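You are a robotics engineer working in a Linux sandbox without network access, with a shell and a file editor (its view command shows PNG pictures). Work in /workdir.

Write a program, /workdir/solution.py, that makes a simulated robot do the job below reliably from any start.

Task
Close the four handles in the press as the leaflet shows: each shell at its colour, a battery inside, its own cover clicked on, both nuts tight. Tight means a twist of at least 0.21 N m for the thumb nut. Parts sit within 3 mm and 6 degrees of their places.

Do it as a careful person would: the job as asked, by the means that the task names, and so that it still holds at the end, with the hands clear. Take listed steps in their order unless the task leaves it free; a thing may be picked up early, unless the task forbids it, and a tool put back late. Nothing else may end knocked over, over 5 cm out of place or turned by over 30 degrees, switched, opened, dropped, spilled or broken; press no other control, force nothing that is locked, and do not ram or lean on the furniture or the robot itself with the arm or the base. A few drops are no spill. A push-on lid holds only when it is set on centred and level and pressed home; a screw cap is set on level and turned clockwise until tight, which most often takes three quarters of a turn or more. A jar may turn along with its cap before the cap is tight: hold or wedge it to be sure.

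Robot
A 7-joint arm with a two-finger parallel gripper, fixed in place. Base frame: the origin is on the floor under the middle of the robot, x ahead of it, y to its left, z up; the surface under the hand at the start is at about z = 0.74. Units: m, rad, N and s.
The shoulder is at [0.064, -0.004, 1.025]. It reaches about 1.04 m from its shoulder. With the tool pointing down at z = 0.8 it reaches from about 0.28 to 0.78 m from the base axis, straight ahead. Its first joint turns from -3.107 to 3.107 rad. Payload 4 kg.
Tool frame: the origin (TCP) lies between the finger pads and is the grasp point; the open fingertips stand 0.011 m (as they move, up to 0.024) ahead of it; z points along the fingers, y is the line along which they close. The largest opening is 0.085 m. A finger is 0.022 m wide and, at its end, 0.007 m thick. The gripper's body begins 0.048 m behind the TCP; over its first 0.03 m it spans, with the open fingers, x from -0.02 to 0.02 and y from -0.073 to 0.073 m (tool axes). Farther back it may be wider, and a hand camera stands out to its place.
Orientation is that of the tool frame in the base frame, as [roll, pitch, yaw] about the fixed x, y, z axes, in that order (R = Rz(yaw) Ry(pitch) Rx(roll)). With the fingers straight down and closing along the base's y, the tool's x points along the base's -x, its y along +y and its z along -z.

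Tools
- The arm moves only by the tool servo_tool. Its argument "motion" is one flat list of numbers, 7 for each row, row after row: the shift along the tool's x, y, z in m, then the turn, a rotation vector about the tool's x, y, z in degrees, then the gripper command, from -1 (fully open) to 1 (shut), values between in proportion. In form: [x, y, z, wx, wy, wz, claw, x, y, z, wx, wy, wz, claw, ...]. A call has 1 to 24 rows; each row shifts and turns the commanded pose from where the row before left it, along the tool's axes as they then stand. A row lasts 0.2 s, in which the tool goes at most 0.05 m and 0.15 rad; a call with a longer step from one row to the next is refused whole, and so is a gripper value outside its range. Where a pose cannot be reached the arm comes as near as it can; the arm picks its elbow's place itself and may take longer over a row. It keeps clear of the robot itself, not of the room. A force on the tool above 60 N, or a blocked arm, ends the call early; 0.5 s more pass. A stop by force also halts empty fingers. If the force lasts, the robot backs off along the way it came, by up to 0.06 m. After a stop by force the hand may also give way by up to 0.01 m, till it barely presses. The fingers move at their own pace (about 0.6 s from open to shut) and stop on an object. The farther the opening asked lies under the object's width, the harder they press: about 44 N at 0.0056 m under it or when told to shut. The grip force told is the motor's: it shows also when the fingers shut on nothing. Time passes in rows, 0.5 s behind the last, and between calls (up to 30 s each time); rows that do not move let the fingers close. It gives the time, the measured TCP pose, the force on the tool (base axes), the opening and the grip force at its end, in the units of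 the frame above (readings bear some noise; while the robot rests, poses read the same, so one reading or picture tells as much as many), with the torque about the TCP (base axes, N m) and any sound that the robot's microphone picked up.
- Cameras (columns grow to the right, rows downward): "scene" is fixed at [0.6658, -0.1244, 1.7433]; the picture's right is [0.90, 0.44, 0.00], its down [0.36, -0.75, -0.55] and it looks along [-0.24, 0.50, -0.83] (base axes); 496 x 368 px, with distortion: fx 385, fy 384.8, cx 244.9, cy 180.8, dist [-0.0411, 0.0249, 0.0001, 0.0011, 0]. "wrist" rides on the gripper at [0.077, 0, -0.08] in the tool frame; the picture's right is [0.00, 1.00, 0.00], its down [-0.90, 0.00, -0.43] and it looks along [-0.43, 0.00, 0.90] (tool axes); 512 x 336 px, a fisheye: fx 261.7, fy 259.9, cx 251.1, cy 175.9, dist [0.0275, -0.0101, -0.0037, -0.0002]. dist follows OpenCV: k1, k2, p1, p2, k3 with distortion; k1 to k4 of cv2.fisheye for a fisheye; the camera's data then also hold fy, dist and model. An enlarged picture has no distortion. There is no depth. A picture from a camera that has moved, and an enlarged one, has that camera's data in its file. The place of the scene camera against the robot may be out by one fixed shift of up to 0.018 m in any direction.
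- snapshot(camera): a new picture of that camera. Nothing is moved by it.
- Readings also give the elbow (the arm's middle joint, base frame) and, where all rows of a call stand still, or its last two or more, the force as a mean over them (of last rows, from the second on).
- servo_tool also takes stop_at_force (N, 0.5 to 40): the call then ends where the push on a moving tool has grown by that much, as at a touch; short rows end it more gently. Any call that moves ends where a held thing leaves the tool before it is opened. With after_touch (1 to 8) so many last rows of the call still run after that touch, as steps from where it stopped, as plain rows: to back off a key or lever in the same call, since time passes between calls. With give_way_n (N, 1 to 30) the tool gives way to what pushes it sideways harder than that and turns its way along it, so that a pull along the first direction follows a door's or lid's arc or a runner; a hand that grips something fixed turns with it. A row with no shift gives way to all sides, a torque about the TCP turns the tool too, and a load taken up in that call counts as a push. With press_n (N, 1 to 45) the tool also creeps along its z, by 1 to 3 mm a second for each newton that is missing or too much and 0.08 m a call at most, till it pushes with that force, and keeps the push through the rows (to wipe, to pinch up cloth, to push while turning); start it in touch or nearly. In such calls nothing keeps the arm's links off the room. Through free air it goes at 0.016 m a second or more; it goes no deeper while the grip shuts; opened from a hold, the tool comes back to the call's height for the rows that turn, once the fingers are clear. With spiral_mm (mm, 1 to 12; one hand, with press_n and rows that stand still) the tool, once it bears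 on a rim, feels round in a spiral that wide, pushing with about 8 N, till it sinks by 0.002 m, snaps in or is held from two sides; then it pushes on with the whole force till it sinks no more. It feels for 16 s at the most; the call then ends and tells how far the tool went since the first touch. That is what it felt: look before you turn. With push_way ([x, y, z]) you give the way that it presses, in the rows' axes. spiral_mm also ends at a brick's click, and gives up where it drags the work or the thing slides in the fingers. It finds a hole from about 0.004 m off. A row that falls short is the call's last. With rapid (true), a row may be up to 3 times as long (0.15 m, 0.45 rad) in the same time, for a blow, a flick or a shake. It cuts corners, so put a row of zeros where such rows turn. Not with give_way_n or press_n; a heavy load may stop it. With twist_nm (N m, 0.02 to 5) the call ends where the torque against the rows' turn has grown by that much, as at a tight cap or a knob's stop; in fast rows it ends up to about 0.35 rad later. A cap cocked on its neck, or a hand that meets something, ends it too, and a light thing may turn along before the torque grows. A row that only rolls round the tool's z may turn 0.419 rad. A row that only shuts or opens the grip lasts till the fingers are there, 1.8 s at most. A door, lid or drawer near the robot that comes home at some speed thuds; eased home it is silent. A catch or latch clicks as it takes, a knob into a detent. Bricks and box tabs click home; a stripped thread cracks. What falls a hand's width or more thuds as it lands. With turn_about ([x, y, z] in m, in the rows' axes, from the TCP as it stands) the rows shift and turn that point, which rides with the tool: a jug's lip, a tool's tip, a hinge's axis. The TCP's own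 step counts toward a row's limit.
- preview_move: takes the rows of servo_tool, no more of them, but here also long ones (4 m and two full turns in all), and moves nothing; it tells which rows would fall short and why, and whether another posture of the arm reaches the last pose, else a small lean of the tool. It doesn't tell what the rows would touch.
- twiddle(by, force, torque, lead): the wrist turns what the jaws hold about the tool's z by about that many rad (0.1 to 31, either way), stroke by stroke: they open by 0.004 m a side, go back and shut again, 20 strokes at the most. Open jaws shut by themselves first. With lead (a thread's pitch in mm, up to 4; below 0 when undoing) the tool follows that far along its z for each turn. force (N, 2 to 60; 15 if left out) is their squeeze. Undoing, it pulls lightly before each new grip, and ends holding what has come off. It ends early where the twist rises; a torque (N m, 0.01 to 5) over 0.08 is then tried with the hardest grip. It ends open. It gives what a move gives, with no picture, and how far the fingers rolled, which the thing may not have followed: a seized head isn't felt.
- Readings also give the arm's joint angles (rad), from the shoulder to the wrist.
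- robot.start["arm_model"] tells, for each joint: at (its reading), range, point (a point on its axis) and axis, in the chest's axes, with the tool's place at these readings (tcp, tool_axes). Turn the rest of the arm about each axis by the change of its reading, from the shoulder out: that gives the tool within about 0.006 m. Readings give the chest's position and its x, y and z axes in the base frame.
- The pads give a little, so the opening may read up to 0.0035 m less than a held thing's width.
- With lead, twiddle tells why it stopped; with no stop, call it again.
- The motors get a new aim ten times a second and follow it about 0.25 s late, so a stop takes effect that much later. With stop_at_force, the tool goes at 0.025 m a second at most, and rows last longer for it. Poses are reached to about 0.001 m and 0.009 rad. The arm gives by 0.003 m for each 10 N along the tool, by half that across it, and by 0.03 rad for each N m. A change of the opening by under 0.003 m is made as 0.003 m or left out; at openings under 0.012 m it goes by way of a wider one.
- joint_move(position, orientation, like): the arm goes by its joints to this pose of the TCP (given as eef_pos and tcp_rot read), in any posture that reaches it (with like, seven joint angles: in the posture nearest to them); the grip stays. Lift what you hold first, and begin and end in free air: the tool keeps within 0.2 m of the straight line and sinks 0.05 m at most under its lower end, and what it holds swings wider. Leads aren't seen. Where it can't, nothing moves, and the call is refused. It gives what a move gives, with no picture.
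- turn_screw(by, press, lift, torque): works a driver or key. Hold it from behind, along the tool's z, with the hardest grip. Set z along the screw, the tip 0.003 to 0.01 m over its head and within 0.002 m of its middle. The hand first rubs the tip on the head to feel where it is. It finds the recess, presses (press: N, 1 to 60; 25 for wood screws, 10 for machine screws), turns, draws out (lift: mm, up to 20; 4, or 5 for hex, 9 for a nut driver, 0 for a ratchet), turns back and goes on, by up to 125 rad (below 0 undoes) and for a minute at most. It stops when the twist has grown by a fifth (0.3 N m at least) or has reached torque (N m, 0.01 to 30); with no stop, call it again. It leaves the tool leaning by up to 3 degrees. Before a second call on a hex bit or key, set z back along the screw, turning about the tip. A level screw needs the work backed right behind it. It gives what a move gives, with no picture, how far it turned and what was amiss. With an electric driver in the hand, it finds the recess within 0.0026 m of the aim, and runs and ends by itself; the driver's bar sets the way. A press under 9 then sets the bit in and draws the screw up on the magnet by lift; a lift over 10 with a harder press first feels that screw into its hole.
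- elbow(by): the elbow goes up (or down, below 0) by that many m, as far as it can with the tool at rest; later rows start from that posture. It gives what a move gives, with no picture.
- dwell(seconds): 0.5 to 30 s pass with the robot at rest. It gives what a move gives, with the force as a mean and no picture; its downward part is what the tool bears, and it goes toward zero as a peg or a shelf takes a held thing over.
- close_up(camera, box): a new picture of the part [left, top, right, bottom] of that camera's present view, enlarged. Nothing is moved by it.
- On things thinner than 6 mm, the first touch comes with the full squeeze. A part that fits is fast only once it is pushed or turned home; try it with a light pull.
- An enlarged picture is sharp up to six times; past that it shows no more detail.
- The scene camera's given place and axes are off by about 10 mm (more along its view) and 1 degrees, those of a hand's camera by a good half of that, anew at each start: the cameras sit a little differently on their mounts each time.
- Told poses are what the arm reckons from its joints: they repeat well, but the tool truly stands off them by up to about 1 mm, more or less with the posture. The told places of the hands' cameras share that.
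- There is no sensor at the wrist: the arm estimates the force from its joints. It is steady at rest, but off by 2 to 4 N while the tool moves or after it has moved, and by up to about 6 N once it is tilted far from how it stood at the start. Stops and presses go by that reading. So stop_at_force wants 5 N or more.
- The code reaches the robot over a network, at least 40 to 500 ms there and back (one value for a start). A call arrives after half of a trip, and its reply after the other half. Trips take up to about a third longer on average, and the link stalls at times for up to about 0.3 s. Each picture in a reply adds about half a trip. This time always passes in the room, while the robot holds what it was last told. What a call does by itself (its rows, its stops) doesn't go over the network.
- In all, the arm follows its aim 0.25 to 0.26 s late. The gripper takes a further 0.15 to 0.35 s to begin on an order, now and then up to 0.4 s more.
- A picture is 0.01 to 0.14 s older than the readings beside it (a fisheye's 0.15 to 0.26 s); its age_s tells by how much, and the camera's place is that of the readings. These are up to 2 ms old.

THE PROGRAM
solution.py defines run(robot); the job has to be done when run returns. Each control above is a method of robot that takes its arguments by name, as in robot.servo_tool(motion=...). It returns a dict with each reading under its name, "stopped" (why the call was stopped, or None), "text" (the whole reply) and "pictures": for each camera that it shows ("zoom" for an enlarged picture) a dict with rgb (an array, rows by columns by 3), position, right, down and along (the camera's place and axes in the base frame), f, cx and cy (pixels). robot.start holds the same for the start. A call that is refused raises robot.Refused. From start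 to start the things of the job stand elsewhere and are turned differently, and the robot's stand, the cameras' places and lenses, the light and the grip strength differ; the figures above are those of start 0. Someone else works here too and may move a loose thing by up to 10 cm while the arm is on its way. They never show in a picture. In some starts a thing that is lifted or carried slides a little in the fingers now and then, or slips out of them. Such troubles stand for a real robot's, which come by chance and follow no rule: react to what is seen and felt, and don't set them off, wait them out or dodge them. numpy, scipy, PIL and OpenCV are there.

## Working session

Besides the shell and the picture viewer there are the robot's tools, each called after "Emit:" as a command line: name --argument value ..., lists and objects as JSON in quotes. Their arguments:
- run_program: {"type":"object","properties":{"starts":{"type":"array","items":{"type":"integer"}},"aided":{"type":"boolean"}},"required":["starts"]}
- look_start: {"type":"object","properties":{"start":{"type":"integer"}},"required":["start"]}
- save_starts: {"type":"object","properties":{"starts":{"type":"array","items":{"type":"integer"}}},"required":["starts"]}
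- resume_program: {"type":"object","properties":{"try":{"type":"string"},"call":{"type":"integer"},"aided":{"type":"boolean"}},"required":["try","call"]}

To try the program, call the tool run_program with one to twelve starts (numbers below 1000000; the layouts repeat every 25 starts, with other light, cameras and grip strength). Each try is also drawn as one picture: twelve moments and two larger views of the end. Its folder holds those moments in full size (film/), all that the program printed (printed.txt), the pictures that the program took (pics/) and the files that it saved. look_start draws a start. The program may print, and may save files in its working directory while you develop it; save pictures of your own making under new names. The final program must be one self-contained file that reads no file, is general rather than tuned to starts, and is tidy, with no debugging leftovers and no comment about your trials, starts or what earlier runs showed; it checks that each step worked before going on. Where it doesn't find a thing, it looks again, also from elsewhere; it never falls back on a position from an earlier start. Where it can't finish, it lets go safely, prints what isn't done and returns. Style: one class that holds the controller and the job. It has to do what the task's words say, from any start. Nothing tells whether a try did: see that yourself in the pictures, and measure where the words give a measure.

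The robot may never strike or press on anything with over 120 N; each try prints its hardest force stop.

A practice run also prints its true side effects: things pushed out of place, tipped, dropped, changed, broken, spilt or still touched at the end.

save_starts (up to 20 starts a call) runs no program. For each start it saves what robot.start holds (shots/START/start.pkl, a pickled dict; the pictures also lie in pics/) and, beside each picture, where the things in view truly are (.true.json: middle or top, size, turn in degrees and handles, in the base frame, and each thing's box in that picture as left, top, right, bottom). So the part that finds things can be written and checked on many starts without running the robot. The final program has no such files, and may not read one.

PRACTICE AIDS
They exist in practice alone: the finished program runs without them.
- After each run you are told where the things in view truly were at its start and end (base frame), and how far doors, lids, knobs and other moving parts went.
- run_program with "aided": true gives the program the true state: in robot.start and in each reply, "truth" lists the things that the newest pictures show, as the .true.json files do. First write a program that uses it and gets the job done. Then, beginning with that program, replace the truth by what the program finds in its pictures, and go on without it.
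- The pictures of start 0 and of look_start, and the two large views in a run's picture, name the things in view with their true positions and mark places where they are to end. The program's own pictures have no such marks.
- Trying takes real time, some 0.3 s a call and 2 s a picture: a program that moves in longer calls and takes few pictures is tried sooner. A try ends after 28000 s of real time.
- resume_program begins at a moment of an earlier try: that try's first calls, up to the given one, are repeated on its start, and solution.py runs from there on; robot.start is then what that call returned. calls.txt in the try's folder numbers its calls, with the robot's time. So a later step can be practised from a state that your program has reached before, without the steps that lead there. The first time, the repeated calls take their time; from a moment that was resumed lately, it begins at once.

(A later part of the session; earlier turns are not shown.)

```bash
cd /workdir && wc -l src/*.py && cat src/a_geometry.py src/b_models.py src/c_arm.py
```

```text
  101 src/a_geometry.py
  126 src/b_models.py
  123 src/c_arm.py
  242 src/d_vision.py
  132 src/e_finding.py
  148 src/e_strays.py
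  134 src/f_grasps.py
  711 src/g_job.py
 1717 total
"""Closes four handles in the press: shells, batteries, covers, clamp bar and thumb nuts.

Lengths are in mm and angles in degrees, except joint angles. A pose is a 4 x 4 matrix.
A thing's frame lies in the middle of its underside, with x along it (toward the fork).
The press's frame lies in the middle of the plate's top, with x away from the colour labels.
"""
from functools import cache
from itertools import product, takewhile
from types import SimpleNamespace as Item

import cv2
import numpy as np
from numpy.linalg import inv, norm
from scipy.optimize import least_squares, linear_sum_assignment
from scipy.signal import fftconvolve
from scipy.spatial import ConvexHull
from scipy.spatial.transform import Rotation


# ---------------------------------------------------------------- poses

def pose(x=0, y=0, z=0, rx=0, ry=0, rz=0):
    """A pose from a shift and a rotation vector; arrays give a stack of poses."""
    v = np.stack(np.broadcast_arrays(x, y, z, rx, ry, rz), -1).astype(float)
    T = np.tile(np.eye(4), v.shape[:-1] + (1, 1))
    T[..., :3, :3] = Rotation.from_rotvec(v[..., 3:], degrees=True).as_matrix()
    T[..., :3, 3] = v[..., :3]
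    return T


def vector(T):
    """The shift and the rotation vector of a pose."""
    return np.r_[T[:3, 3], Rotation.from_matrix(T[:3, :3]).as_rotvec(degrees=True)]


def moved(T, points):
    return np.asarray(points, float) @ np.swapaxes(T[..., :3, :3], -1, -2) + T[..., None, :3, 3]


def raised(T, height):
    return pose(z=height) @ T


def backed(T, distance):
    """A tool pose drawn back as nearly upward as can be without moving along the line in which the fingers close."""
    up = [0, 0, 1] - T[2, 1] * T[:3, 1]
    return pose(*distance * up / norm(up)) @ T


def turning(a, b):
    """The least turn that takes one direction to another."""
    axis = np.cross(a, b)
    return pose(0, 0, 0, *axis * np.degrees(np.arctan2(norm(axis), np.dot(a, b))) / max(norm(axis), 1e-9))


def wrap(angle):
    return (angle + 180) % 360 - 180


def heading(T):
    return np.degrees(np.arctan2(T[1, 0], T[0, 0]))


def slant(T):
    """The angle between a pose's z axis and the vertical."""
    return np.degrees(np.arccos(min(abs(T[2, 2]), 1)))


def apart(A, B):
    """The level distance between two poses."""
    return norm(A[:2, 3] - B[:2, 3])


def rect(x0, x1, y0, y1, z):
    return np.array([[x0, y0, z], [x1, y0, z], [x1, y1, z], [x0, y1, z]], float)


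def block(x0, x1, y0, y1, z0, z1):
    return np.vstack([rect(x0, x1, y0, y1, z0), rect(x0, x1, y0, y1, z1)])


def disc(x, y, z, radius):
    a = np.arange(20) * np.pi / 10
    return np.c_[x + radius * np.cos(a), y + radius * np.sin(a), np.full(len(a), z)]


def cylinder(x, y, z0, z1, radius):
    return np.vstack([disc(x, y, z0, radius), disc(x, y, z1, radius)])


def is_solid(points):
    return len(points) > 4 and np.ptp(points[:, 2]) > 0


def lattice(x0, x1, y0, y1, z0, z1, step):
    """Points on the faces of a block."""
    axes = [np.linspace(a, b, int(np.ceil(abs(b - a) / step)) + 1) for a, b in ((x0, x1), (y0, y1), (z0, z1))]
    P = np.stack(np.meshgrid(*axes), -1).reshape(-1, 3)
    return P[((P == [x0, y0, z0]) | (P == [x1, y1, z1])).any(1)]


# ---------------------------------------------------------------- the things of the job
# A shape is a list of convex parts, each with the contrast that its outline shows.

BRIGHT, DARK, ANY, UNSEEN = 1, -1, 0, None
SIDES = (-1, 1)
TABLE_Z = 740
PLATE_HEIGHT = 13.6
NEST_Y = (-105, -35, 35, 105)
STUDS = ((-4, -158), (-4, 158))
STUD_HEIGHT = 60
PLATE = rect(-75, 75, -179, 179, 0)
SEARCH_PLACES = ((-150, 380), (-170, 130), (-170, -130), (-150, -380), (80, -400), (70, -140), (70, 140), (80, 400))
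LEAFLET = np.array([[0, -210, 0], [0, 210, 0], [193, 210, 265], [193, -210, 265]], float)


def label(y):
    return rect(-72.1, -55, y - 24, y + 24, 0)


def press_shape():
    shape = [(PLATE, BRIGHT)]
    shape += [(disc(62.1 * a, 166.3 * b, 0, 2), DARK) for a, b in product(SIDES, SIDES)]
    guide = ((0, 0), (6, 0), (6, 36), (3, 36), (0, 31.2))
    for y in NEST_Y:
        shape.append((label(y), ANY))
        for x, s in product((-34, 30), SIDES):
            shape.append((np.array([[x + 6 * e, y + s * (22.6 + d), z] for e in SIDES for d, z in guide]), DARK))
        for x, s, half in ((-45.1, -1, 12), (61.05, 1, 20)):
            shape.append((np.array([[x + s * d, y + half * e, z] for e in SIDES for d, z in guide]), DARK))
        shape.append((np.vstack([block(38.45, 61, y - 10.5, y + 10.5, 0, 8), rect(41.5, 61, y - 7.5, y + 7.5, 12)]), DARK))
    for x, y in STUDS:
        shape += [(cylinder(x, y, 0, 36, 9), UNSEEN), (cylinder(x, y, 36, STUD_HEIGHT, 4), UNSEEN)]
    return shape


def shell_shape():
    parts = [rect(-52.5, -51.4, -19, 19, 27), rect(27.3, 28.55, -10.5, 10.5, 7.5), disc(12.2, 15.45, 16.5, 2)]
    for s in SIDES:
        parts += [rect(-49, 37, 20.4 * s, 21.9 * s, 27), disc(-47.7, 16.7 * s, 26, 2), disc(45.8, 16.4 * s, 17.5, 2.25),
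                  rect(50.05, 51.6, 13 * s, 17 * s, 16.4), rect(44.5, 50, 11.8 * s, 12.95 * s, 16.4)]
    return [(part, BRIGHT) for part in parts]


def cover_shape():
    flank = ((22, 0), (22, 1.5), (20.7, 4.7), (17.6, 6))
    parts = [[[x, s * y, z] for s in SIDES for y, z in flank for x in (-51 + z / 15, 20.2)]]
    for s in SIDES:
        parts.append([[x, s * y, z] for y, z in flank + ((12.95, 6), (12.95, 0)) for x in (15, 45.6)]
                     + [[51.6, s * y, z] for y in (12.95, 22) for z in (0, 1.9)])
    return [(np.array(part, float), ANY) for part in parts]


def battery_shape():
    return [(rect(-18, 18, -10, 10, 24), BRIGHT)]


def bar_shape():
    return [(rect(-174, 174, -11, 11, 17), BRIGHT)] + [(disc(158 * s, 0, 17, 5.1), DARK) for s in SIDES]


def nut_shape():
    return [(disc(0, 0, 17, 6.1), BRIGHT), (cylinder(0, 0, 3.5, 17, 16), DARK)]


PRESS = press_shape()

# size: length, width, height. turn: the turn after which it looks the same. stands: the heights over the table
# at which it is looked for. score, share: how well its outline must match.
KINDS = {
    'shell': Item(shape=shell_shape(), size=(105, 44, 27), turn=360, count=4, stands=(0,), score=0.2, share=0.72),
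    'battery': Item(shape=battery_shape(), size=(53, 38, 24), turn=180, count=4, stands=(0,), score=0.6, share=0.93),
    'cover': Item(shape=cover_shape(), size=(103, 44, 6), turn=360, count=4, stands=(13, 0), score=0.65, share=0.6),
    'bar': Item(shape=bar_shape(), size=(348, 22, 17), turn=180, count=1, stands=(0,), score=0.25, share=0.75),
    'nut': Item(shape=nut_shape(), size=(32, 32, 17), turn=0, count=2, stands=(0,), score=0.3, share=0.8),
}
CLOSE_SHAPES = {'bar': [(rect(-174, 174, -11, 11, 17), ANY)],
                'nut': [(disc(0, 0, 17, 6.1), BRIGHT), (disc(0, 0, 17, 4.35), DARK)]}
HUES = {'blue': 208, 'yellow': 50, 'green': 146, 'pink': 338}
SHELL_IN_NEST, BATTERY_IN_SHELL, COVER_ON_SHELL = pose(8.7), pose(-17.6, 0, 1.6), pose(-2.6, 0, 27.2)
BAR_ON_STUDS = pose(-4, 0, 34, rz=90)
NUT_ON_TIP, NUT_ON_BAR = 58.7, 50.4
NUT_TORQUE = 0.32


def close_shape(kind):
    return CLOSE_SHAPES.get(kind, KINDS[kind].shape)


def body(kind, T=np.eye(4), margin=0):
    """The corners of a convex body that holds a thing."""
    length, width, height = KINDS[kind].size
    x, y = length / 2 + margin, width / 2 + margin
    return moved(T, cylinder(0, 0, 0, height, x) if kind == 'nut' else block(-x, x, -y, y, 0, height))


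@cache
def skin(kind):
    """Points all over that body."""
    length, width, height = KINDS[kind].size
    if kind == 'nut':
        return np.vstack([body(kind), cylinder(0, 0, 0, height, 8)])
    return lattice(-length / 2, length / 2, -width / 2, width / 2, 0, height, 8)


def middle(kind):
    return pose(z=KINDS[kind].size[2] / 2)


def press_bodies(T):
    return [moved(T, points) for points, _ in PRESS if is_solid(points) or points is PLATE]


def leaflet_bodies(T):
    """The leaning leaflet as a flight of steps."""
    return [moved(T, rect(193 * k / 60, 230, -210, 210, 265 * (k + 1) / 60)) for k in range(60)]


def rest_bodies(covers):
    """The board and the rails of the cover rest, where most of the covers' poses agree that it stands."""
    votes = np.array([T @ pose(x, y, -13) for T, x, y in product(covers, (-71, 74), (-38, 38))])
    agree = norm(votes[:, None, :2, 3] - votes[:, :2, 3], axis=2) < 8
    votes = votes[agree[agree.sum(1).argmax()]]
    T = pose(*votes[:, :3, 3].mean(0), rz=heading(votes[0]))
    return [moved(T, block(-131, 131, -71, 71, 0, 4))] + [moved(T, block(x - 4, x + 4, -70, 70, 4, 13)) for x in (-104, -41, 41, 104)]


# ---------------------------------------------------------------- the arm and its hand

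DOWN = pose(rx=180)
CAMERA_PLACE = np.array([77, 0, -80])
FULLY_OPEN = 85
ROW_SHIFT, CARRY_SHIFT, ROW_TURN = 46, 22, 8
GRID_CORNER, GRID_SIZE = np.array([-550, -800]), (1200, 1600)


def fingertip(opening):
    """How far the fingertips stand ahead of the TCP."""
    return 24 - 57.15 * (0.996 - np.sqrt(1 - (opening / 114.3 - 0.09) ** 2))


def finger_blocks(opening):
    y, z = opening / 2, fingertip(opening)
    links = ((11, 0, 7, 0, 8), (11, 0, 11, 8, 36), (19, -1, 13, 35, 70), (13, 13, 32, 42, 70))
    return [(-x, x, s * (y + y0), s * (y + y1), z - z1, z - z0) for s in SIDES for x, y0, y1, z0, z1 in links]


def hand_blocks(opening):
    """The fingers, the gripper's body, the cameras and the wrist, in the tool's frame."""
    return finger_blocks(opening) + [(-20, 20, -73, 73, -78, -48), (-46, 46, -46, 46, -360, -78), (46, 104, -24, 24, -125, -66),
                                     (-72, -46, -26, 26, -135, -88), (46, 85, -52, 52, -215, -140)]


@cache
def hand_points(opening, step):
    """Points all over the hand, a step apart on the fingers."""
    return np.vstack([lattice(*b, step if b[5] > -30 and b[4] > -60 else 16) for b in hand_blocks(opening)])


@cache
def hand_outline(opening):
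    corners = np.vstack([block(*b) for b in hand_blocks(opening)])
    return corners[ConvexHull(corners).vertices]


def arm_measures(start):
    model = start['arm_model']
    joints = 1000 * np.array([*model['point'], model['tcp']])
    shoulder = 1000 * np.array(start['chest position']) + [joints[0, 0], joints[0, 1], joints[1, 2]]
    return Item(shoulder=shoulder, lengths=norm(np.diff(joints[1::2], axis=0), axis=1))


def joint_angles(arm, T):
    """The joint angles that put the tool at T with the elbow up."""
    upper, fore, hand = arm.lengths
    wrist = T[..., :3, 3] - hand * T[..., :3, 2] - arm.shoulder
    reach = norm(wrist, axis=-1)
    turn = np.arctan2(wrist[..., 1], wrist[..., 0])
    bend = np.arccos(np.clip((reach ** 2 - upper ** 2 - fore ** 2) / (2 * upper * fore), -1, 1))
    lean = np.arccos(wrist[..., 2] / reach) - np.arctan2(fore * np.sin(bend), upper + fore * np.cos(bend))
    M = pose(ry=-np.degrees(lean + bend)) @ pose(rz=-np.degrees(turn)) @ T @ pose(rz=180)
    sign = np.where(M[..., 0, 2] < 0, -1, 1)
    return np.stack([turn, lean, 0 * turn, bend, -np.arctan2(sign * M[..., 1, 2], sign * M[..., 0, 2]),
                     sign * np.arccos(np.clip(M[..., 2, 2], -1, 1)),
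                     -np.arctan2(sign * M[..., 2, 1], -sign * M[..., 2, 0])], -1)


def reachable(arm, T, slack=0):
    q = abs(joint_angles(arm, T))
    return ((q[..., 3] > 0.35 - slack) & (q[..., 3] < 2.47 + slack / 4) & (q[..., 4] < 1.2 + 2 * slack)
            & (q[..., 5] < 1.9 + slack / 2) & (q[..., 6] < 2.75 + slack))


def bearing(arm, T):
    return np.degrees(np.arctan2(T[1, 3] - arm.shoulder[1], T[0, 3] - arm.shoulder[0]))


def route(arm, A, B, lift=0, pull=0):
    """The way of the tool from A to B, bowed upward and toward the robot, as a function of 0 to 1.

    The tool turns the way round that the last joint allows."""
    def split(T):
        tilt = turning([0, 0, -1], T[:3, 2])
        return vector(tilt)[3:], heading(inv(tilt) @ T)

    (tilt_a, yaw_a), (tilt_b, yaw_b) = split(A), split(B)
    turn = wrap(yaw_b - yaw_a)
    if abs(turn) > 20:
        turn = wrap(yaw_b - bearing(arm, B)) - wrap(yaw_a - bearing(arm, A)) + wrap(bearing(arm, B) - bearing(arm, A))
    inward = (arm.shoulder - (A[:3, 3] + B[:3, 3]) / 2) * [1, 1, 0]
    bow = pull * inward / norm(inward) + [0, 0, lift]

    def at(s):
        place = A[:3, 3] + np.outer(s, B[:3, 3] - A[:3, 3]) + np.outer(1 - (2 * s - 1) ** 6, bow)
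        return pose(*place.T, *(tilt_a + np.outer(s, tilt_b - tilt_a)).T) @ pose(rz=yaw_a + s * turn) @ DOWN
    return at


def waypoints(way, shift=ROW_SHIFT, turn=ROW_TURN):
    """Poses along a way, one for each row, with a soft start and a soft end."""
    s = np.linspace(0, 1, 200)
    T = way(s)
    steps = inv(T[:-1]) @ T[1:]
    turns = np.degrees(Rotation.from_matrix(steps[:, :3, :3]).magnitude())
    effort = np.r_[0, np.cumsum(np.maximum(norm(steps[:, :3, 3], axis=1) / shift, turns / turn) + 1e-9)]
    rows = np.arange(np.ceil(effort[-1] + 1.6))
    done = np.cumsum(np.minimum(np.minimum(rows, rows[::-1]) * 0.4 + 0.4, 1))
    return way(np.interp(done / done[-1] * effort[-1], effort, s))


def height_map(frame, bodies, margin):
    """The heights of convex bodies, widened by a margin, on a grid of 1 mm in the press's frame."""
    heights = np.full(GRID_SIZE, -PLATE_HEIGHT, np.float32)
    for points in sorted((moved(inv(frame), points) for points in bodies), key=lambda points: points[:, 2].max()):
        hull = cv2.convexHull(np.int32(np.rint(16 * (points[:, :2] - GRID_CORNER)[:, ::-1])))
        cv2.fillConvexPoly(heights, hull, float(points[:, 2].max()), shift=4)
    return Item(frame=frame, heights=cv2.dilate(heights, cv2.getStructuringElement(cv2.MORPH_ELLIPSE, (2 * margin + 1,) * 2)))


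def clearances(ground, T, points):
    """How far each point of a body at pose T stays above a height map."""
    P = moved(inv(ground.frame) @ T, points)
    cell = np.clip(np.rint(P[..., :2] - GRID_CORNER).astype(int), 0, np.subtract(GRID_SIZE, 1))
    return P[..., 2] - ground.heights[cell[..., 0], cell[..., 1]]


def headroom(ground, T, points):
    return clearances(ground, T, points).min(-1)
```

```bash
cd /workdir && cat src/d_vision.py src/e_finding.py
```

```text
# ---------------------------------------------------------------- pictures

def make_view(picture, mount=np.eye(4)):
    """A picture in linear light (red, green, blue and their maximum) with its camera's pose."""
    told = pose(*1000 * np.asarray(picture['position']))
    told[:3, :3] = Rotation.from_matrix(np.c_[picture['right'], picture['down'], picture['along']]).as_matrix()
    light = (picture['rgb'].astype(np.float32) / 255) ** 2.2
    hidden = np.pad(np.zeros(np.subtract(light.shape[:2], 8), np.uint8), 4, constant_values=1)
    if picture.get('model') == 'fisheye':
        rows, columns = np.indices(hidden.shape)
        hidden[np.hypot(columns - picture['cx'], rows - picture['cy']) > 1.03 * picture['f']] = 1
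    return Item(lens=picture, told=told, pose=told @ mount, light=np.dstack([light, light.max(2)]), hidden=hidden)


def remounted(view, mount):
    return Item(**{**vars(view), 'pose': view.told @ mount})


def pixels(lens, local):
    """Where points, given in a camera's frame, lie in its picture."""
    x, y, z = np.moveaxis(local, -1, 0)
    if lens.get('model') == 'fisheye':
        radius = np.hypot(x, y) + 1e-9
        angle = np.minimum(np.arctan2(radius, z), 1.5)
        scale = angle * np.polyval([*lens['dist'][::-1], 1], angle ** 2) / radius
        x, y = x * scale, y * scale
    else:
        z = np.maximum(z, np.hypot(x, y) / 5 + 1e-9)
        x, y = x / z, y / z
        if lens.get('model'):
            k1, k2, p1, p2, k3 = lens['dist']
            r2 = x * x + y * y
            gain = np.polyval([k3, k2, k1, 1], r2)
            x, y = x * gain + 2 * p1 * x * y + p2 * (r2 + 2 * x * x), y * gain + p1 * (r2 + 2 * y * y) + 2 * p2 * x * y
    return np.stack([lens['f'] * x + lens['cx'], lens.get('fy', lens['f']) * y + lens['cy']], -1) - 0.5


def project(view, points):
    return pixels(view.lens, moved(inv(view.pose), points))


def sample(image, uv, how=cv2.INTER_LINEAR):
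    """An image's values at a grid of pixel positions."""
    return cv2.remap(image, uv.astype(np.float32), None, how, borderMode=cv2.BORDER_REPLICATE)


def covered(mask, uv):
    return sample(mask, uv[None], cv2.INTER_NEAREST)[0] > 0


def pixel_size(view, T):
    return norm(T[:3, 3] - view.pose[:3, 3]) / view.lens['f']


def outline(view, points, T, step):
    """A closed chain of points round the outline of a convex part at pose T, in the part's frame."""
    if is_solid(points):
        local = moved(inv(view.pose) @ T, points)
        flat = local[:, :2] / np.maximum(local[:, 2:], 1)
        points = points[cv2.convexHull(flat.astype(np.float32), returnPoints=False)[:, 0]]
    ends = np.roll(points, -1, 0)
    counts = np.maximum(norm(ends - points, axis=1) / step, 1).astype(int)
    side = np.repeat(np.arange(len(points)), counts)
    along = (np.arange(len(side)) - (np.cumsum(counts) - counts)[side]) / counts[side]
    return points[side] + (ends - points)[side] * along[:, None]


def fill(mask, uv):
    cv2.fillPoly(mask, [np.rint(16 * uv).astype(np.int32)], 1, shift=4)


def without(view, bodies):
    """The same view with all that lies in line with these convex bodies left out."""
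    hidden = view.hidden.copy()
    for points in bodies:
        fill(hidden, project(view, outline(view, points, np.eye(4), 8)))
    return Item(**{**vars(view), 'hidden': hidden})


def share_in_view(view, points):
    return 1 - covered(view.hidden, project(view, points)).mean()


def colour_at(view, points):
    """The middle colour, in linear light, of those of the points that show."""
    uv = project(view, points)
    shown = ~covered(view.hidden, uv)
    return np.median(sample(view.light, uv[None])[0, shown if shown.any() else slice(None), :3], 0)


def tint(colour):
    """Hue, saturation and value."""
    return cv2.cvtColor(np.float32([[colour]]) ** (1 / 2.2), cv2.COLOR_RGB2HSV)[0, 0]


# ---------------------------------------------------------------- fitting shapes to pictures

def edge_points(view, shape, T, spacing=4):
    """Points on a shape's outlines that should show, with their normals in the picture."""
    solids, rows = view.hidden.copy(), []
    top = max(points[:, 2].max() for points, _ in shape)
    for points, contrast in shape:
        chain = outline(view, points, T, spacing * pixel_size(view, T))
        uv = project(view, moved(T, chain))
        if is_solid(points):
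            fill(solids, uv)
        if contrast is not UNSEEN:
            along = np.roll(uv, -1, 0) - uv
            turn = np.sign(np.sum(uv[:, 0] * along[:, 1] - uv[:, 1] * along[:, 0]))
            normal = turn * along[:, ::-1] * [1, -1] / (norm(along, axis=1)[:, None] + 1e-9)
            marks = np.tile([contrast, is_solid(points), points[:, 2].min() == top], (len(uv), 1))
            rows.append(np.c_[(chain + np.roll(chain, -1, 0)) / 2, uv + along / 2, normal, marks])
    rows = np.vstack(rows)
    uv, normal, solid, on_top = rows[:, 3:5], rows[:, 5:7], rows[:, 8] > 0, rows[:, 9] > 0
    inner, outer = uv - 2 * normal, uv + 2.5 * normal
    unseen = (covered(view.hidden, inner) | covered(view.hidden, outer)
              | ~on_top & (covered(solids, outer) | ~solid & covered(solids, inner)))
    rows = rows[~unseen]
    return Item(points=rows[:, :3], normal=rows[:, 5:7], contrast=rows[:, 7], shown=1 - unseen.mean())


def edge_strength(rise, contrast):
    """How well outward changes of colour agree with the contrast that is expected."""
    return np.where(contrast == ANY, norm(rise[..., :3], axis=-1) / 1.5, -contrast * rise[..., 3])


def nearest_edges(view, edges, T, reach):
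    """Where the best edge lies on each point's normal, within reach pixels, and whether there is one."""
    uv, normal = project(view, moved(T, edges.points)), edges.normal
    offsets = np.arange(-reach - 2.5, reach + 2.6, 0.25)
    line = uv[:, None] + normal[:, None] * offsets[:, None]
    profile = sum(sample(view.light, line + side * normal[:, None, ::-1] * [1, -1], cv2.INTER_CUBIC) for side in (-1, 0, 1))
    profile = cv2.GaussianBlur(profile / 3, (17, 1), 2.8)
    strength = edge_strength(2 * (profile[:, 2:] - profile[:, :-2]), edges.contrast[:, None])[:, 8:-8]
    offsets, level = offsets[10:-10], profile[:, 10:-10, 3]
    before, middle, after = strength[:, :-2], strength[:, 1:-1], strength[:, 2:]
    peaks = (middle > before) & (middle >= after) & (middle > 0.025 * (level + 0.03))
    best = np.arange(len(uv)), (peaks * middle / (level + 0.03) / (1 + (offsets / reach) ** 2)).argmax(1)
    shift = 0.125 * (before - after)[best] / np.minimum((before - 2 * middle + after)[best], -1e-9)
    return uv + normal * (offsets[best[1]] + shift)[:, None], peaks[best]


def rough_fit(views, shape, T, spread, blurs=(3, 2, 1.2), tries=1500, pivot=np.eye(4)):
    """Tries poses round T, in ever smaller spreads, for the one whose outlines lie best on edges.

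    The spread is given for shifts along and turns about the axes of the pivot, a frame on the shape."""
    random, best = np.random.default_rng(0), np.zeros(6)

    def at(v):
        return T @ pivot @ pose(*v) @ inv(pivot)

    for stage, blur in enumerate(blurs):
        steps = best + random.uniform(-1, 1, (tries, 6)) * spread / 3 ** stage
        steps[0], score = best, 0
        for view in views:
            edges = edge_points(view, shape, at(best), 8)
            if len(edges.points):
                soft = np.log(cv2.GaussianBlur(view.light, (0, 0), blur) + 0.02)
                uv = project(view, moved(at(steps.T), edges.points))
                rise = sample(soft, uv + blur * edges.normal) - sample(soft, uv - blur * edges.normal)
                score = score + np.tanh(edge_strength(rise, edges.contrast) / 0.25).sum(1)
        best = steps[np.argmax(score)]
    return at(best)


def fine_fit(views, shape, T, spread, reaches=(4, 2.5, 2), pivot=np.eye(4), mount_spread=np.zeros(6)):
    """Least-squares fit of a shape's pose, and of the camera's mount if that has a spread.

    Gives the pose, the mount's correction, the share of outline points that lie on an edge
    and the share that could be seen."""
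    scale = np.r_[spread, mount_spread].astype(float)
    free, v, share, shown = np.flatnonzero(scale), np.zeros(12), 0, 0

    def at(v):
        return T @ pivot @ pose(*v[:6]) @ inv(pivot)

    def misfit(v, matches):
        T_now, mount = at(v), pose(*v[6:])
        return np.concatenate([np.sum((pixels(view.lens, moved(inv(view.pose @ mount) @ T_now, points)) - uv) * normal, 1)
                               for view, points, uv, normal in matches])

    for reach in reaches:
        matches, expected, shown = [], 0, 0
        for view in views:
            turned = Item(**{**vars(view), 'pose': view.pose @ pose(*v[6:])})
            edges = edge_points(turned, shape, at(v))
            if len(edges.points):
                uv, found = nearest_edges(turned, edges, at(v), reach)
                matches.append((view, edges.points[found], uv[found], edges.normal[found]))
                expected, shown = expected + len(found), max(shown, edges.shown)
        if sum(len(match[1]) for match in matches) < 8:
            share = 0
            break
        errors = misfit(v, matches)
        slopes = np.array([(misfit(v + 0.01 * np.eye(12)[i], matches) - errors) / 0.01 for i in free]).T
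        change, prior = np.zeros(len(free)), 1 / scale[free] ** 2
        for width in np.geomspace(reach / 2, reach / 5, 6):
            weighted = slopes.T / (1 + ((errors + slopes @ change) / width) ** 2)
            change = -np.linalg.solve(weighted @ slopes + np.diag(prior), weighted @ errors + prior * v[free])
        v[free] += change
        share = np.sum(abs(errors + slopes @ change) < 0.6 * reach) / expected
    return Item(pose=at(v), mount=pose(*v[6:]), share=share, shown=shown)


def proposals(view, shape, turn, window, half, step, count):
    """The poses, level with a square window, at which a shape seen from above lies best on edges.

    The flux of the picture's unit gradients through an outline is the sum of their divergence
    inside it, so one correlation scores all places for one turn."""
    top = max(points[:, 2].max() for points, _ in shape)
    radius = int(max(norm(points[:, :2], axis=1).max() for points, _ in shape) / step) + 3
    axis = np.arange(-half, half + step, step)
    x, y = np.meshgrid(axis, axis)
    uv = project(view, moved(window, np.c_[x.ravel(), y.ravel(), np.full(x.size, top)])).reshape(x.shape + (2,))
    blur = max(0.4 * step / pixel_size(view, window), 0.3)
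    image = np.log(cv2.GaussianBlur(sample(cv2.GaussianBlur(view.light[..., 3], (0, 0), blur), uv), (0, 0), 0.6) + 0.02)
    gy, gx = np.gradient(image)
    gain = (sample(view.hidden, uv, cv2.INTER_NEAREST) == 0) / np.sqrt(gx ** 2 + gy ** 2 + 0.06 ** 2)
    flux = np.float32(-np.gradient(gx * gain, axis=1) - np.gradient(gy * gain, axis=0))

    size, centre = 8 * (2 * radius + 1), 8 * radius + 3.5
    layers = np.zeros((2, size, size), np.uint8)
    for points, contrast in shape:
        fill(layers[int(contrast == DARK)], cv2.convexHull(np.float32(points[:, :2] * 8 / step + centre))[:, 0])
    drawing = np.float32(layers[0]) - layers[1]
    length = np.hypot(*np.gradient(cv2.GaussianBlur(drawing, (0, 0), 1))).sum() / 8
    angles = np.linspace(0, turn, max(int(turn * radius / 100), 1), endpoint=False)
    score, angle_at = np.full(flux.shape, -1, np.float32), np.zeros(flux.shape)
    for angle in angles:
        turned = cv2.warpAffine(drawing, cv2.getRotationMatrix2D((centre, centre), -angle, 1), (size, size))
        kernel = cv2.resize(turned, (size // 8, size // 8), interpolation=cv2.INTER_AREA) / length
        now = cv2.filter2D(flux, -1, kernel, borderType=cv2.BORDER_CONSTANT)
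        angle_at[now > score] = angle
        score = np.maximum(score, now)
    found = []
    for _ in range(count):
        at = np.unravel_index(score.argmax(), score.shape)
        found.append((score[at], window @ pose(x[at], y[at], rz=angle_at[at])))
        score[np.hypot(x - x[at], y - y[at]) < 20] = -1
    return found


# ---------------------------------------------------------------- finding things

def level(T):
    return pose(*T[:3, 3], rz=heading(T))


def refit_press(view, T, spread):
    """The press's pose in one picture, from a guess that may be some way off."""
    T = rough_fit([view], PRESS, T, np.array([spread, spread, 1.5 * spread, 0, 0, spread / 4]), tries=400)
    return fine_fit([view], PRESS, T, [5, 5, 10, 1, 1, 2])


def find_press(view, window, half):
    """The press's pose if it shows in this window of a picture."""
    for _, T in proposals(view, [(PLATE, BRIGHT)], 180, window, half, 7, 5):
        fit = max((refit_press(view, T @ pose(rz=turn), 12) for turn in (0, 180)), key=lambda fit: fit.share)
        if fit.share > 0.82 and fit.shown > 0.3:
            return level(fit.pose)
    return None


def calibrate(views, press):
    """The wrist camera's true seat and the press's pose, from views of the press in several postures."""
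    fits = [(view, refit_press(view, press, 16)) for view in views]
    fits = [(view, inv(view.pose) @ fit.pose) for view, fit in fits if fit.share > 0.7]
    if len(fits) < 4:
        return None

    def misfit(v):
        truly = moved(press @ pose(*v[:3], rz=v[3]), PLATE)
        return np.r_[np.ravel([moved(view.told @ pose(*v[4:]) @ seen, PLATE) - truly for view, seen in fits]), v[4:] / 20]

    v = least_squares(misfit, np.zeros(10), loss='soft_l1').x
    views = [remounted(view, pose(*v[4:])) for view, _ in fits]
    fit = fine_fit(views, PRESS, press @ pose(*v[:3], rz=v[3]), [5, 5, 5, 0, 0, 2], mount_spread=[5, 5, 5, 1, 1, 1])
    return Item(press=fit.pose, mount=pose(*v[4:]) @ fit.mount) if fit.share > 0.75 else None


def find_leaflet(views, press):
    """The pose of the leaflet, which stands behind the press, and whether it was made out."""
    shape, guess = [(LEAFLET, BRIGHT)], press @ pose(170, 0, -PLATE_HEIGHT)
    views = [without(view, [moved(press, block(-75, 75, -179, 179, -PLATE_HEIGHT, 36))]) for view in views]
    T = rough_fit(views, shape, guess, np.array([70, 130, 0, 0, 0, 22]), blurs=(8, 4, 2), tries=2500)
    fit = fine_fit(views, shape, T, [10, 10, 0, 0, 0, 3])
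    return fit.pose if fit.share > 0.5 else None


def hue_gap(a, b):
    return abs(wrap(a - b))


def patch(view, T, x0, x1, y0, y1, z):
    """Hue, saturation and value of a level rectangle on a thing."""
    return tint(colour_at(view, moved(T, lattice(x0, x1, y0, y1, z, z, min(x1 - x0, y1 - y0) / 3))))


def read_labels(views, press):
    """The colours of the four nests."""
    gaps = np.zeros((len(NEST_Y), len(HUES)))
    for view, (nest, y) in product(views, enumerate(NEST_Y)):
        hue, saturation, _ = patch(view, press, -70, -62, y - 22, y + 22, 0)
        gaps[nest] += saturation * hue_gap(hue, np.array(list(HUES.values())))
    return [list(HUES)[k] for k in linear_sum_assignment(gaps)[1]]


def colour_of(view, kind, T):
    """The name of a thing's colour, or None if the colours there don't suit its kind."""
    if kind in ('shell', 'cover'):
        hue, saturation, value = patch(view, T, -45, 15, -20, 20, KINDS[kind].size[2])
        name = min(HUES, key=lambda name: hue_gap(hue, HUES[name]))
        below = patch(view, T, 28, 46, -6, 6, 0)
        if kind == 'cover' and (value < 1.3 * below[2] or (below[1] < 0.22) != (T[2, 3] > TABLE_Z + 6)):
            return None
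        return name if saturation > 0.1 and hue_gap(hue, HUES[name]) < 40 else None
    if kind == 'battery':
        _, saturation, value = patch(view, T, -17, 17, -9, 9, 24)
        rim = [patch(view, T, -18, 18, y - 1, y + 1, 24)[2] for y in (-13.5, 13.5)]
        return 'black' if saturation < 0.25 and max(rim) < 0.9 * value and min(rim) < 0.75 * value else None
    if kind == 'bar':
        hue, saturation, value = patch(view, T, -140, 140, -7, 7, 17)
        saturation = min(saturation, max(patch(view, T, y - 8, y + 8, -4, 4, 17)[1] for y in NEST_Y[1:3]))
        ends = [s for s in SIDES if share_in_view(view, moved(T, disc(158 * s, 0, 17, 11))) == 1]
        holes = [patch(view, T, 158 * s - 2, 158 * s + 2, -2, 2, 17)[2] < 0.8 * value for s in ends]
        return 'red' if hue_gap(hue, 3) < 15 and saturation > 0.4 and holes and all(holes) else None
    ring, top = (tint(colour_at(view, moved(T, disc(0, 0, 17, radius)))) for radius in (5, 11))
    return 'black' if hue_gap(ring[0], 42) < 25 and ring[1] > 0.15 and top[1] < 0.3 and top[2] < 1.1 * ring[2] else None


def obliqueness(view, T):
    return np.degrees(np.arctan2(apart(view.pose, T), view.pose[2, 3] - T[2, 3]))


def lying_spread(kind, shift, height, turn):
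    """The spread of the pose of a thing that lies level."""
    return np.array([shift, shift, height, 0, 0, turn * {'nut': 0, 'bar': 0.3}.get(kind, 1)])


def follow(view, thing):
    """The fit of a thing that is looked for where it was last seen."""
    shape = KINDS[thing.kind].shape
    spread = lying_spread(thing.kind, 3, 0, 2) + [5 * (thing.kind == 'bar'), 0, 0, 0, 0, 0]
    T = rough_fit([view], shape, thing.pose, spread, blurs=(1.5, 1), tries=300)
    return fine_fit([view], shape, T, lying_spread(thing.kind, 3, 0.4, 2), reaches=(2.5, 2))


def loose_thing(kind, colour, T, blur=np.inf, tumbled=False):
    """What is known of a thing. One that has tumbled doesn't lie level on the table."""
    return Item(kind=kind, colour=colour, pose=T, blur=blur, tumbled=tumbled, state='loose')


def find_things(view, kind, window, half):
    """The things of one kind that lie in a square window of the table."""
    spec, found = KINDS[kind], []
    step = max(pixel_size(view, window), 2.5 if kind == 'bar' else 1.2)
    offers = [offer for height in spec.stands
              for offer in proposals(view, spec.shape, spec.turn, raised(window, height), half, step, 3 * spec.count + 3)]
    for score, T in sorted(offers, key=lambda offer: -offer[0]):
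        if score < spec.score or obliqueness(view, T) > 45 or any(apart(T, t.pose) < spec.size[0] / 3 for t in found):
            continue
        fits = []
        for turn in (0, 180) if spec.turn == 360 else (0,):
            spread = lying_spread(kind, 2, 0, 3) + [spec.size[0] / 5, 0, 0, 0, 0, 0]
            start = rough_fit([view], spec.shape, T @ pose(rz=turn), spread, blurs=(1.2, 0.8), tries=400)
            fits.append(fine_fit([view], spec.shape, start, lying_spread(kind, 3, 0.4, 3), reaches=(2.5, 2)))
        fit = max(fits, key=lambda fit: fit.share)
        colour = colour_of(view, kind, fit.pose)
        if colour and fit.share > spec.share and fit.shown > (0.4 if kind == 'bar' else 0.85 if kind == 'battery' else 0.65):
            found.append(loose_thing(kind, colour, fit.pose, pixel_size(view, fit.pose) / fit.shown ** 2))
            view = without(view, [body(kind, fit.pose)])
    return found
```

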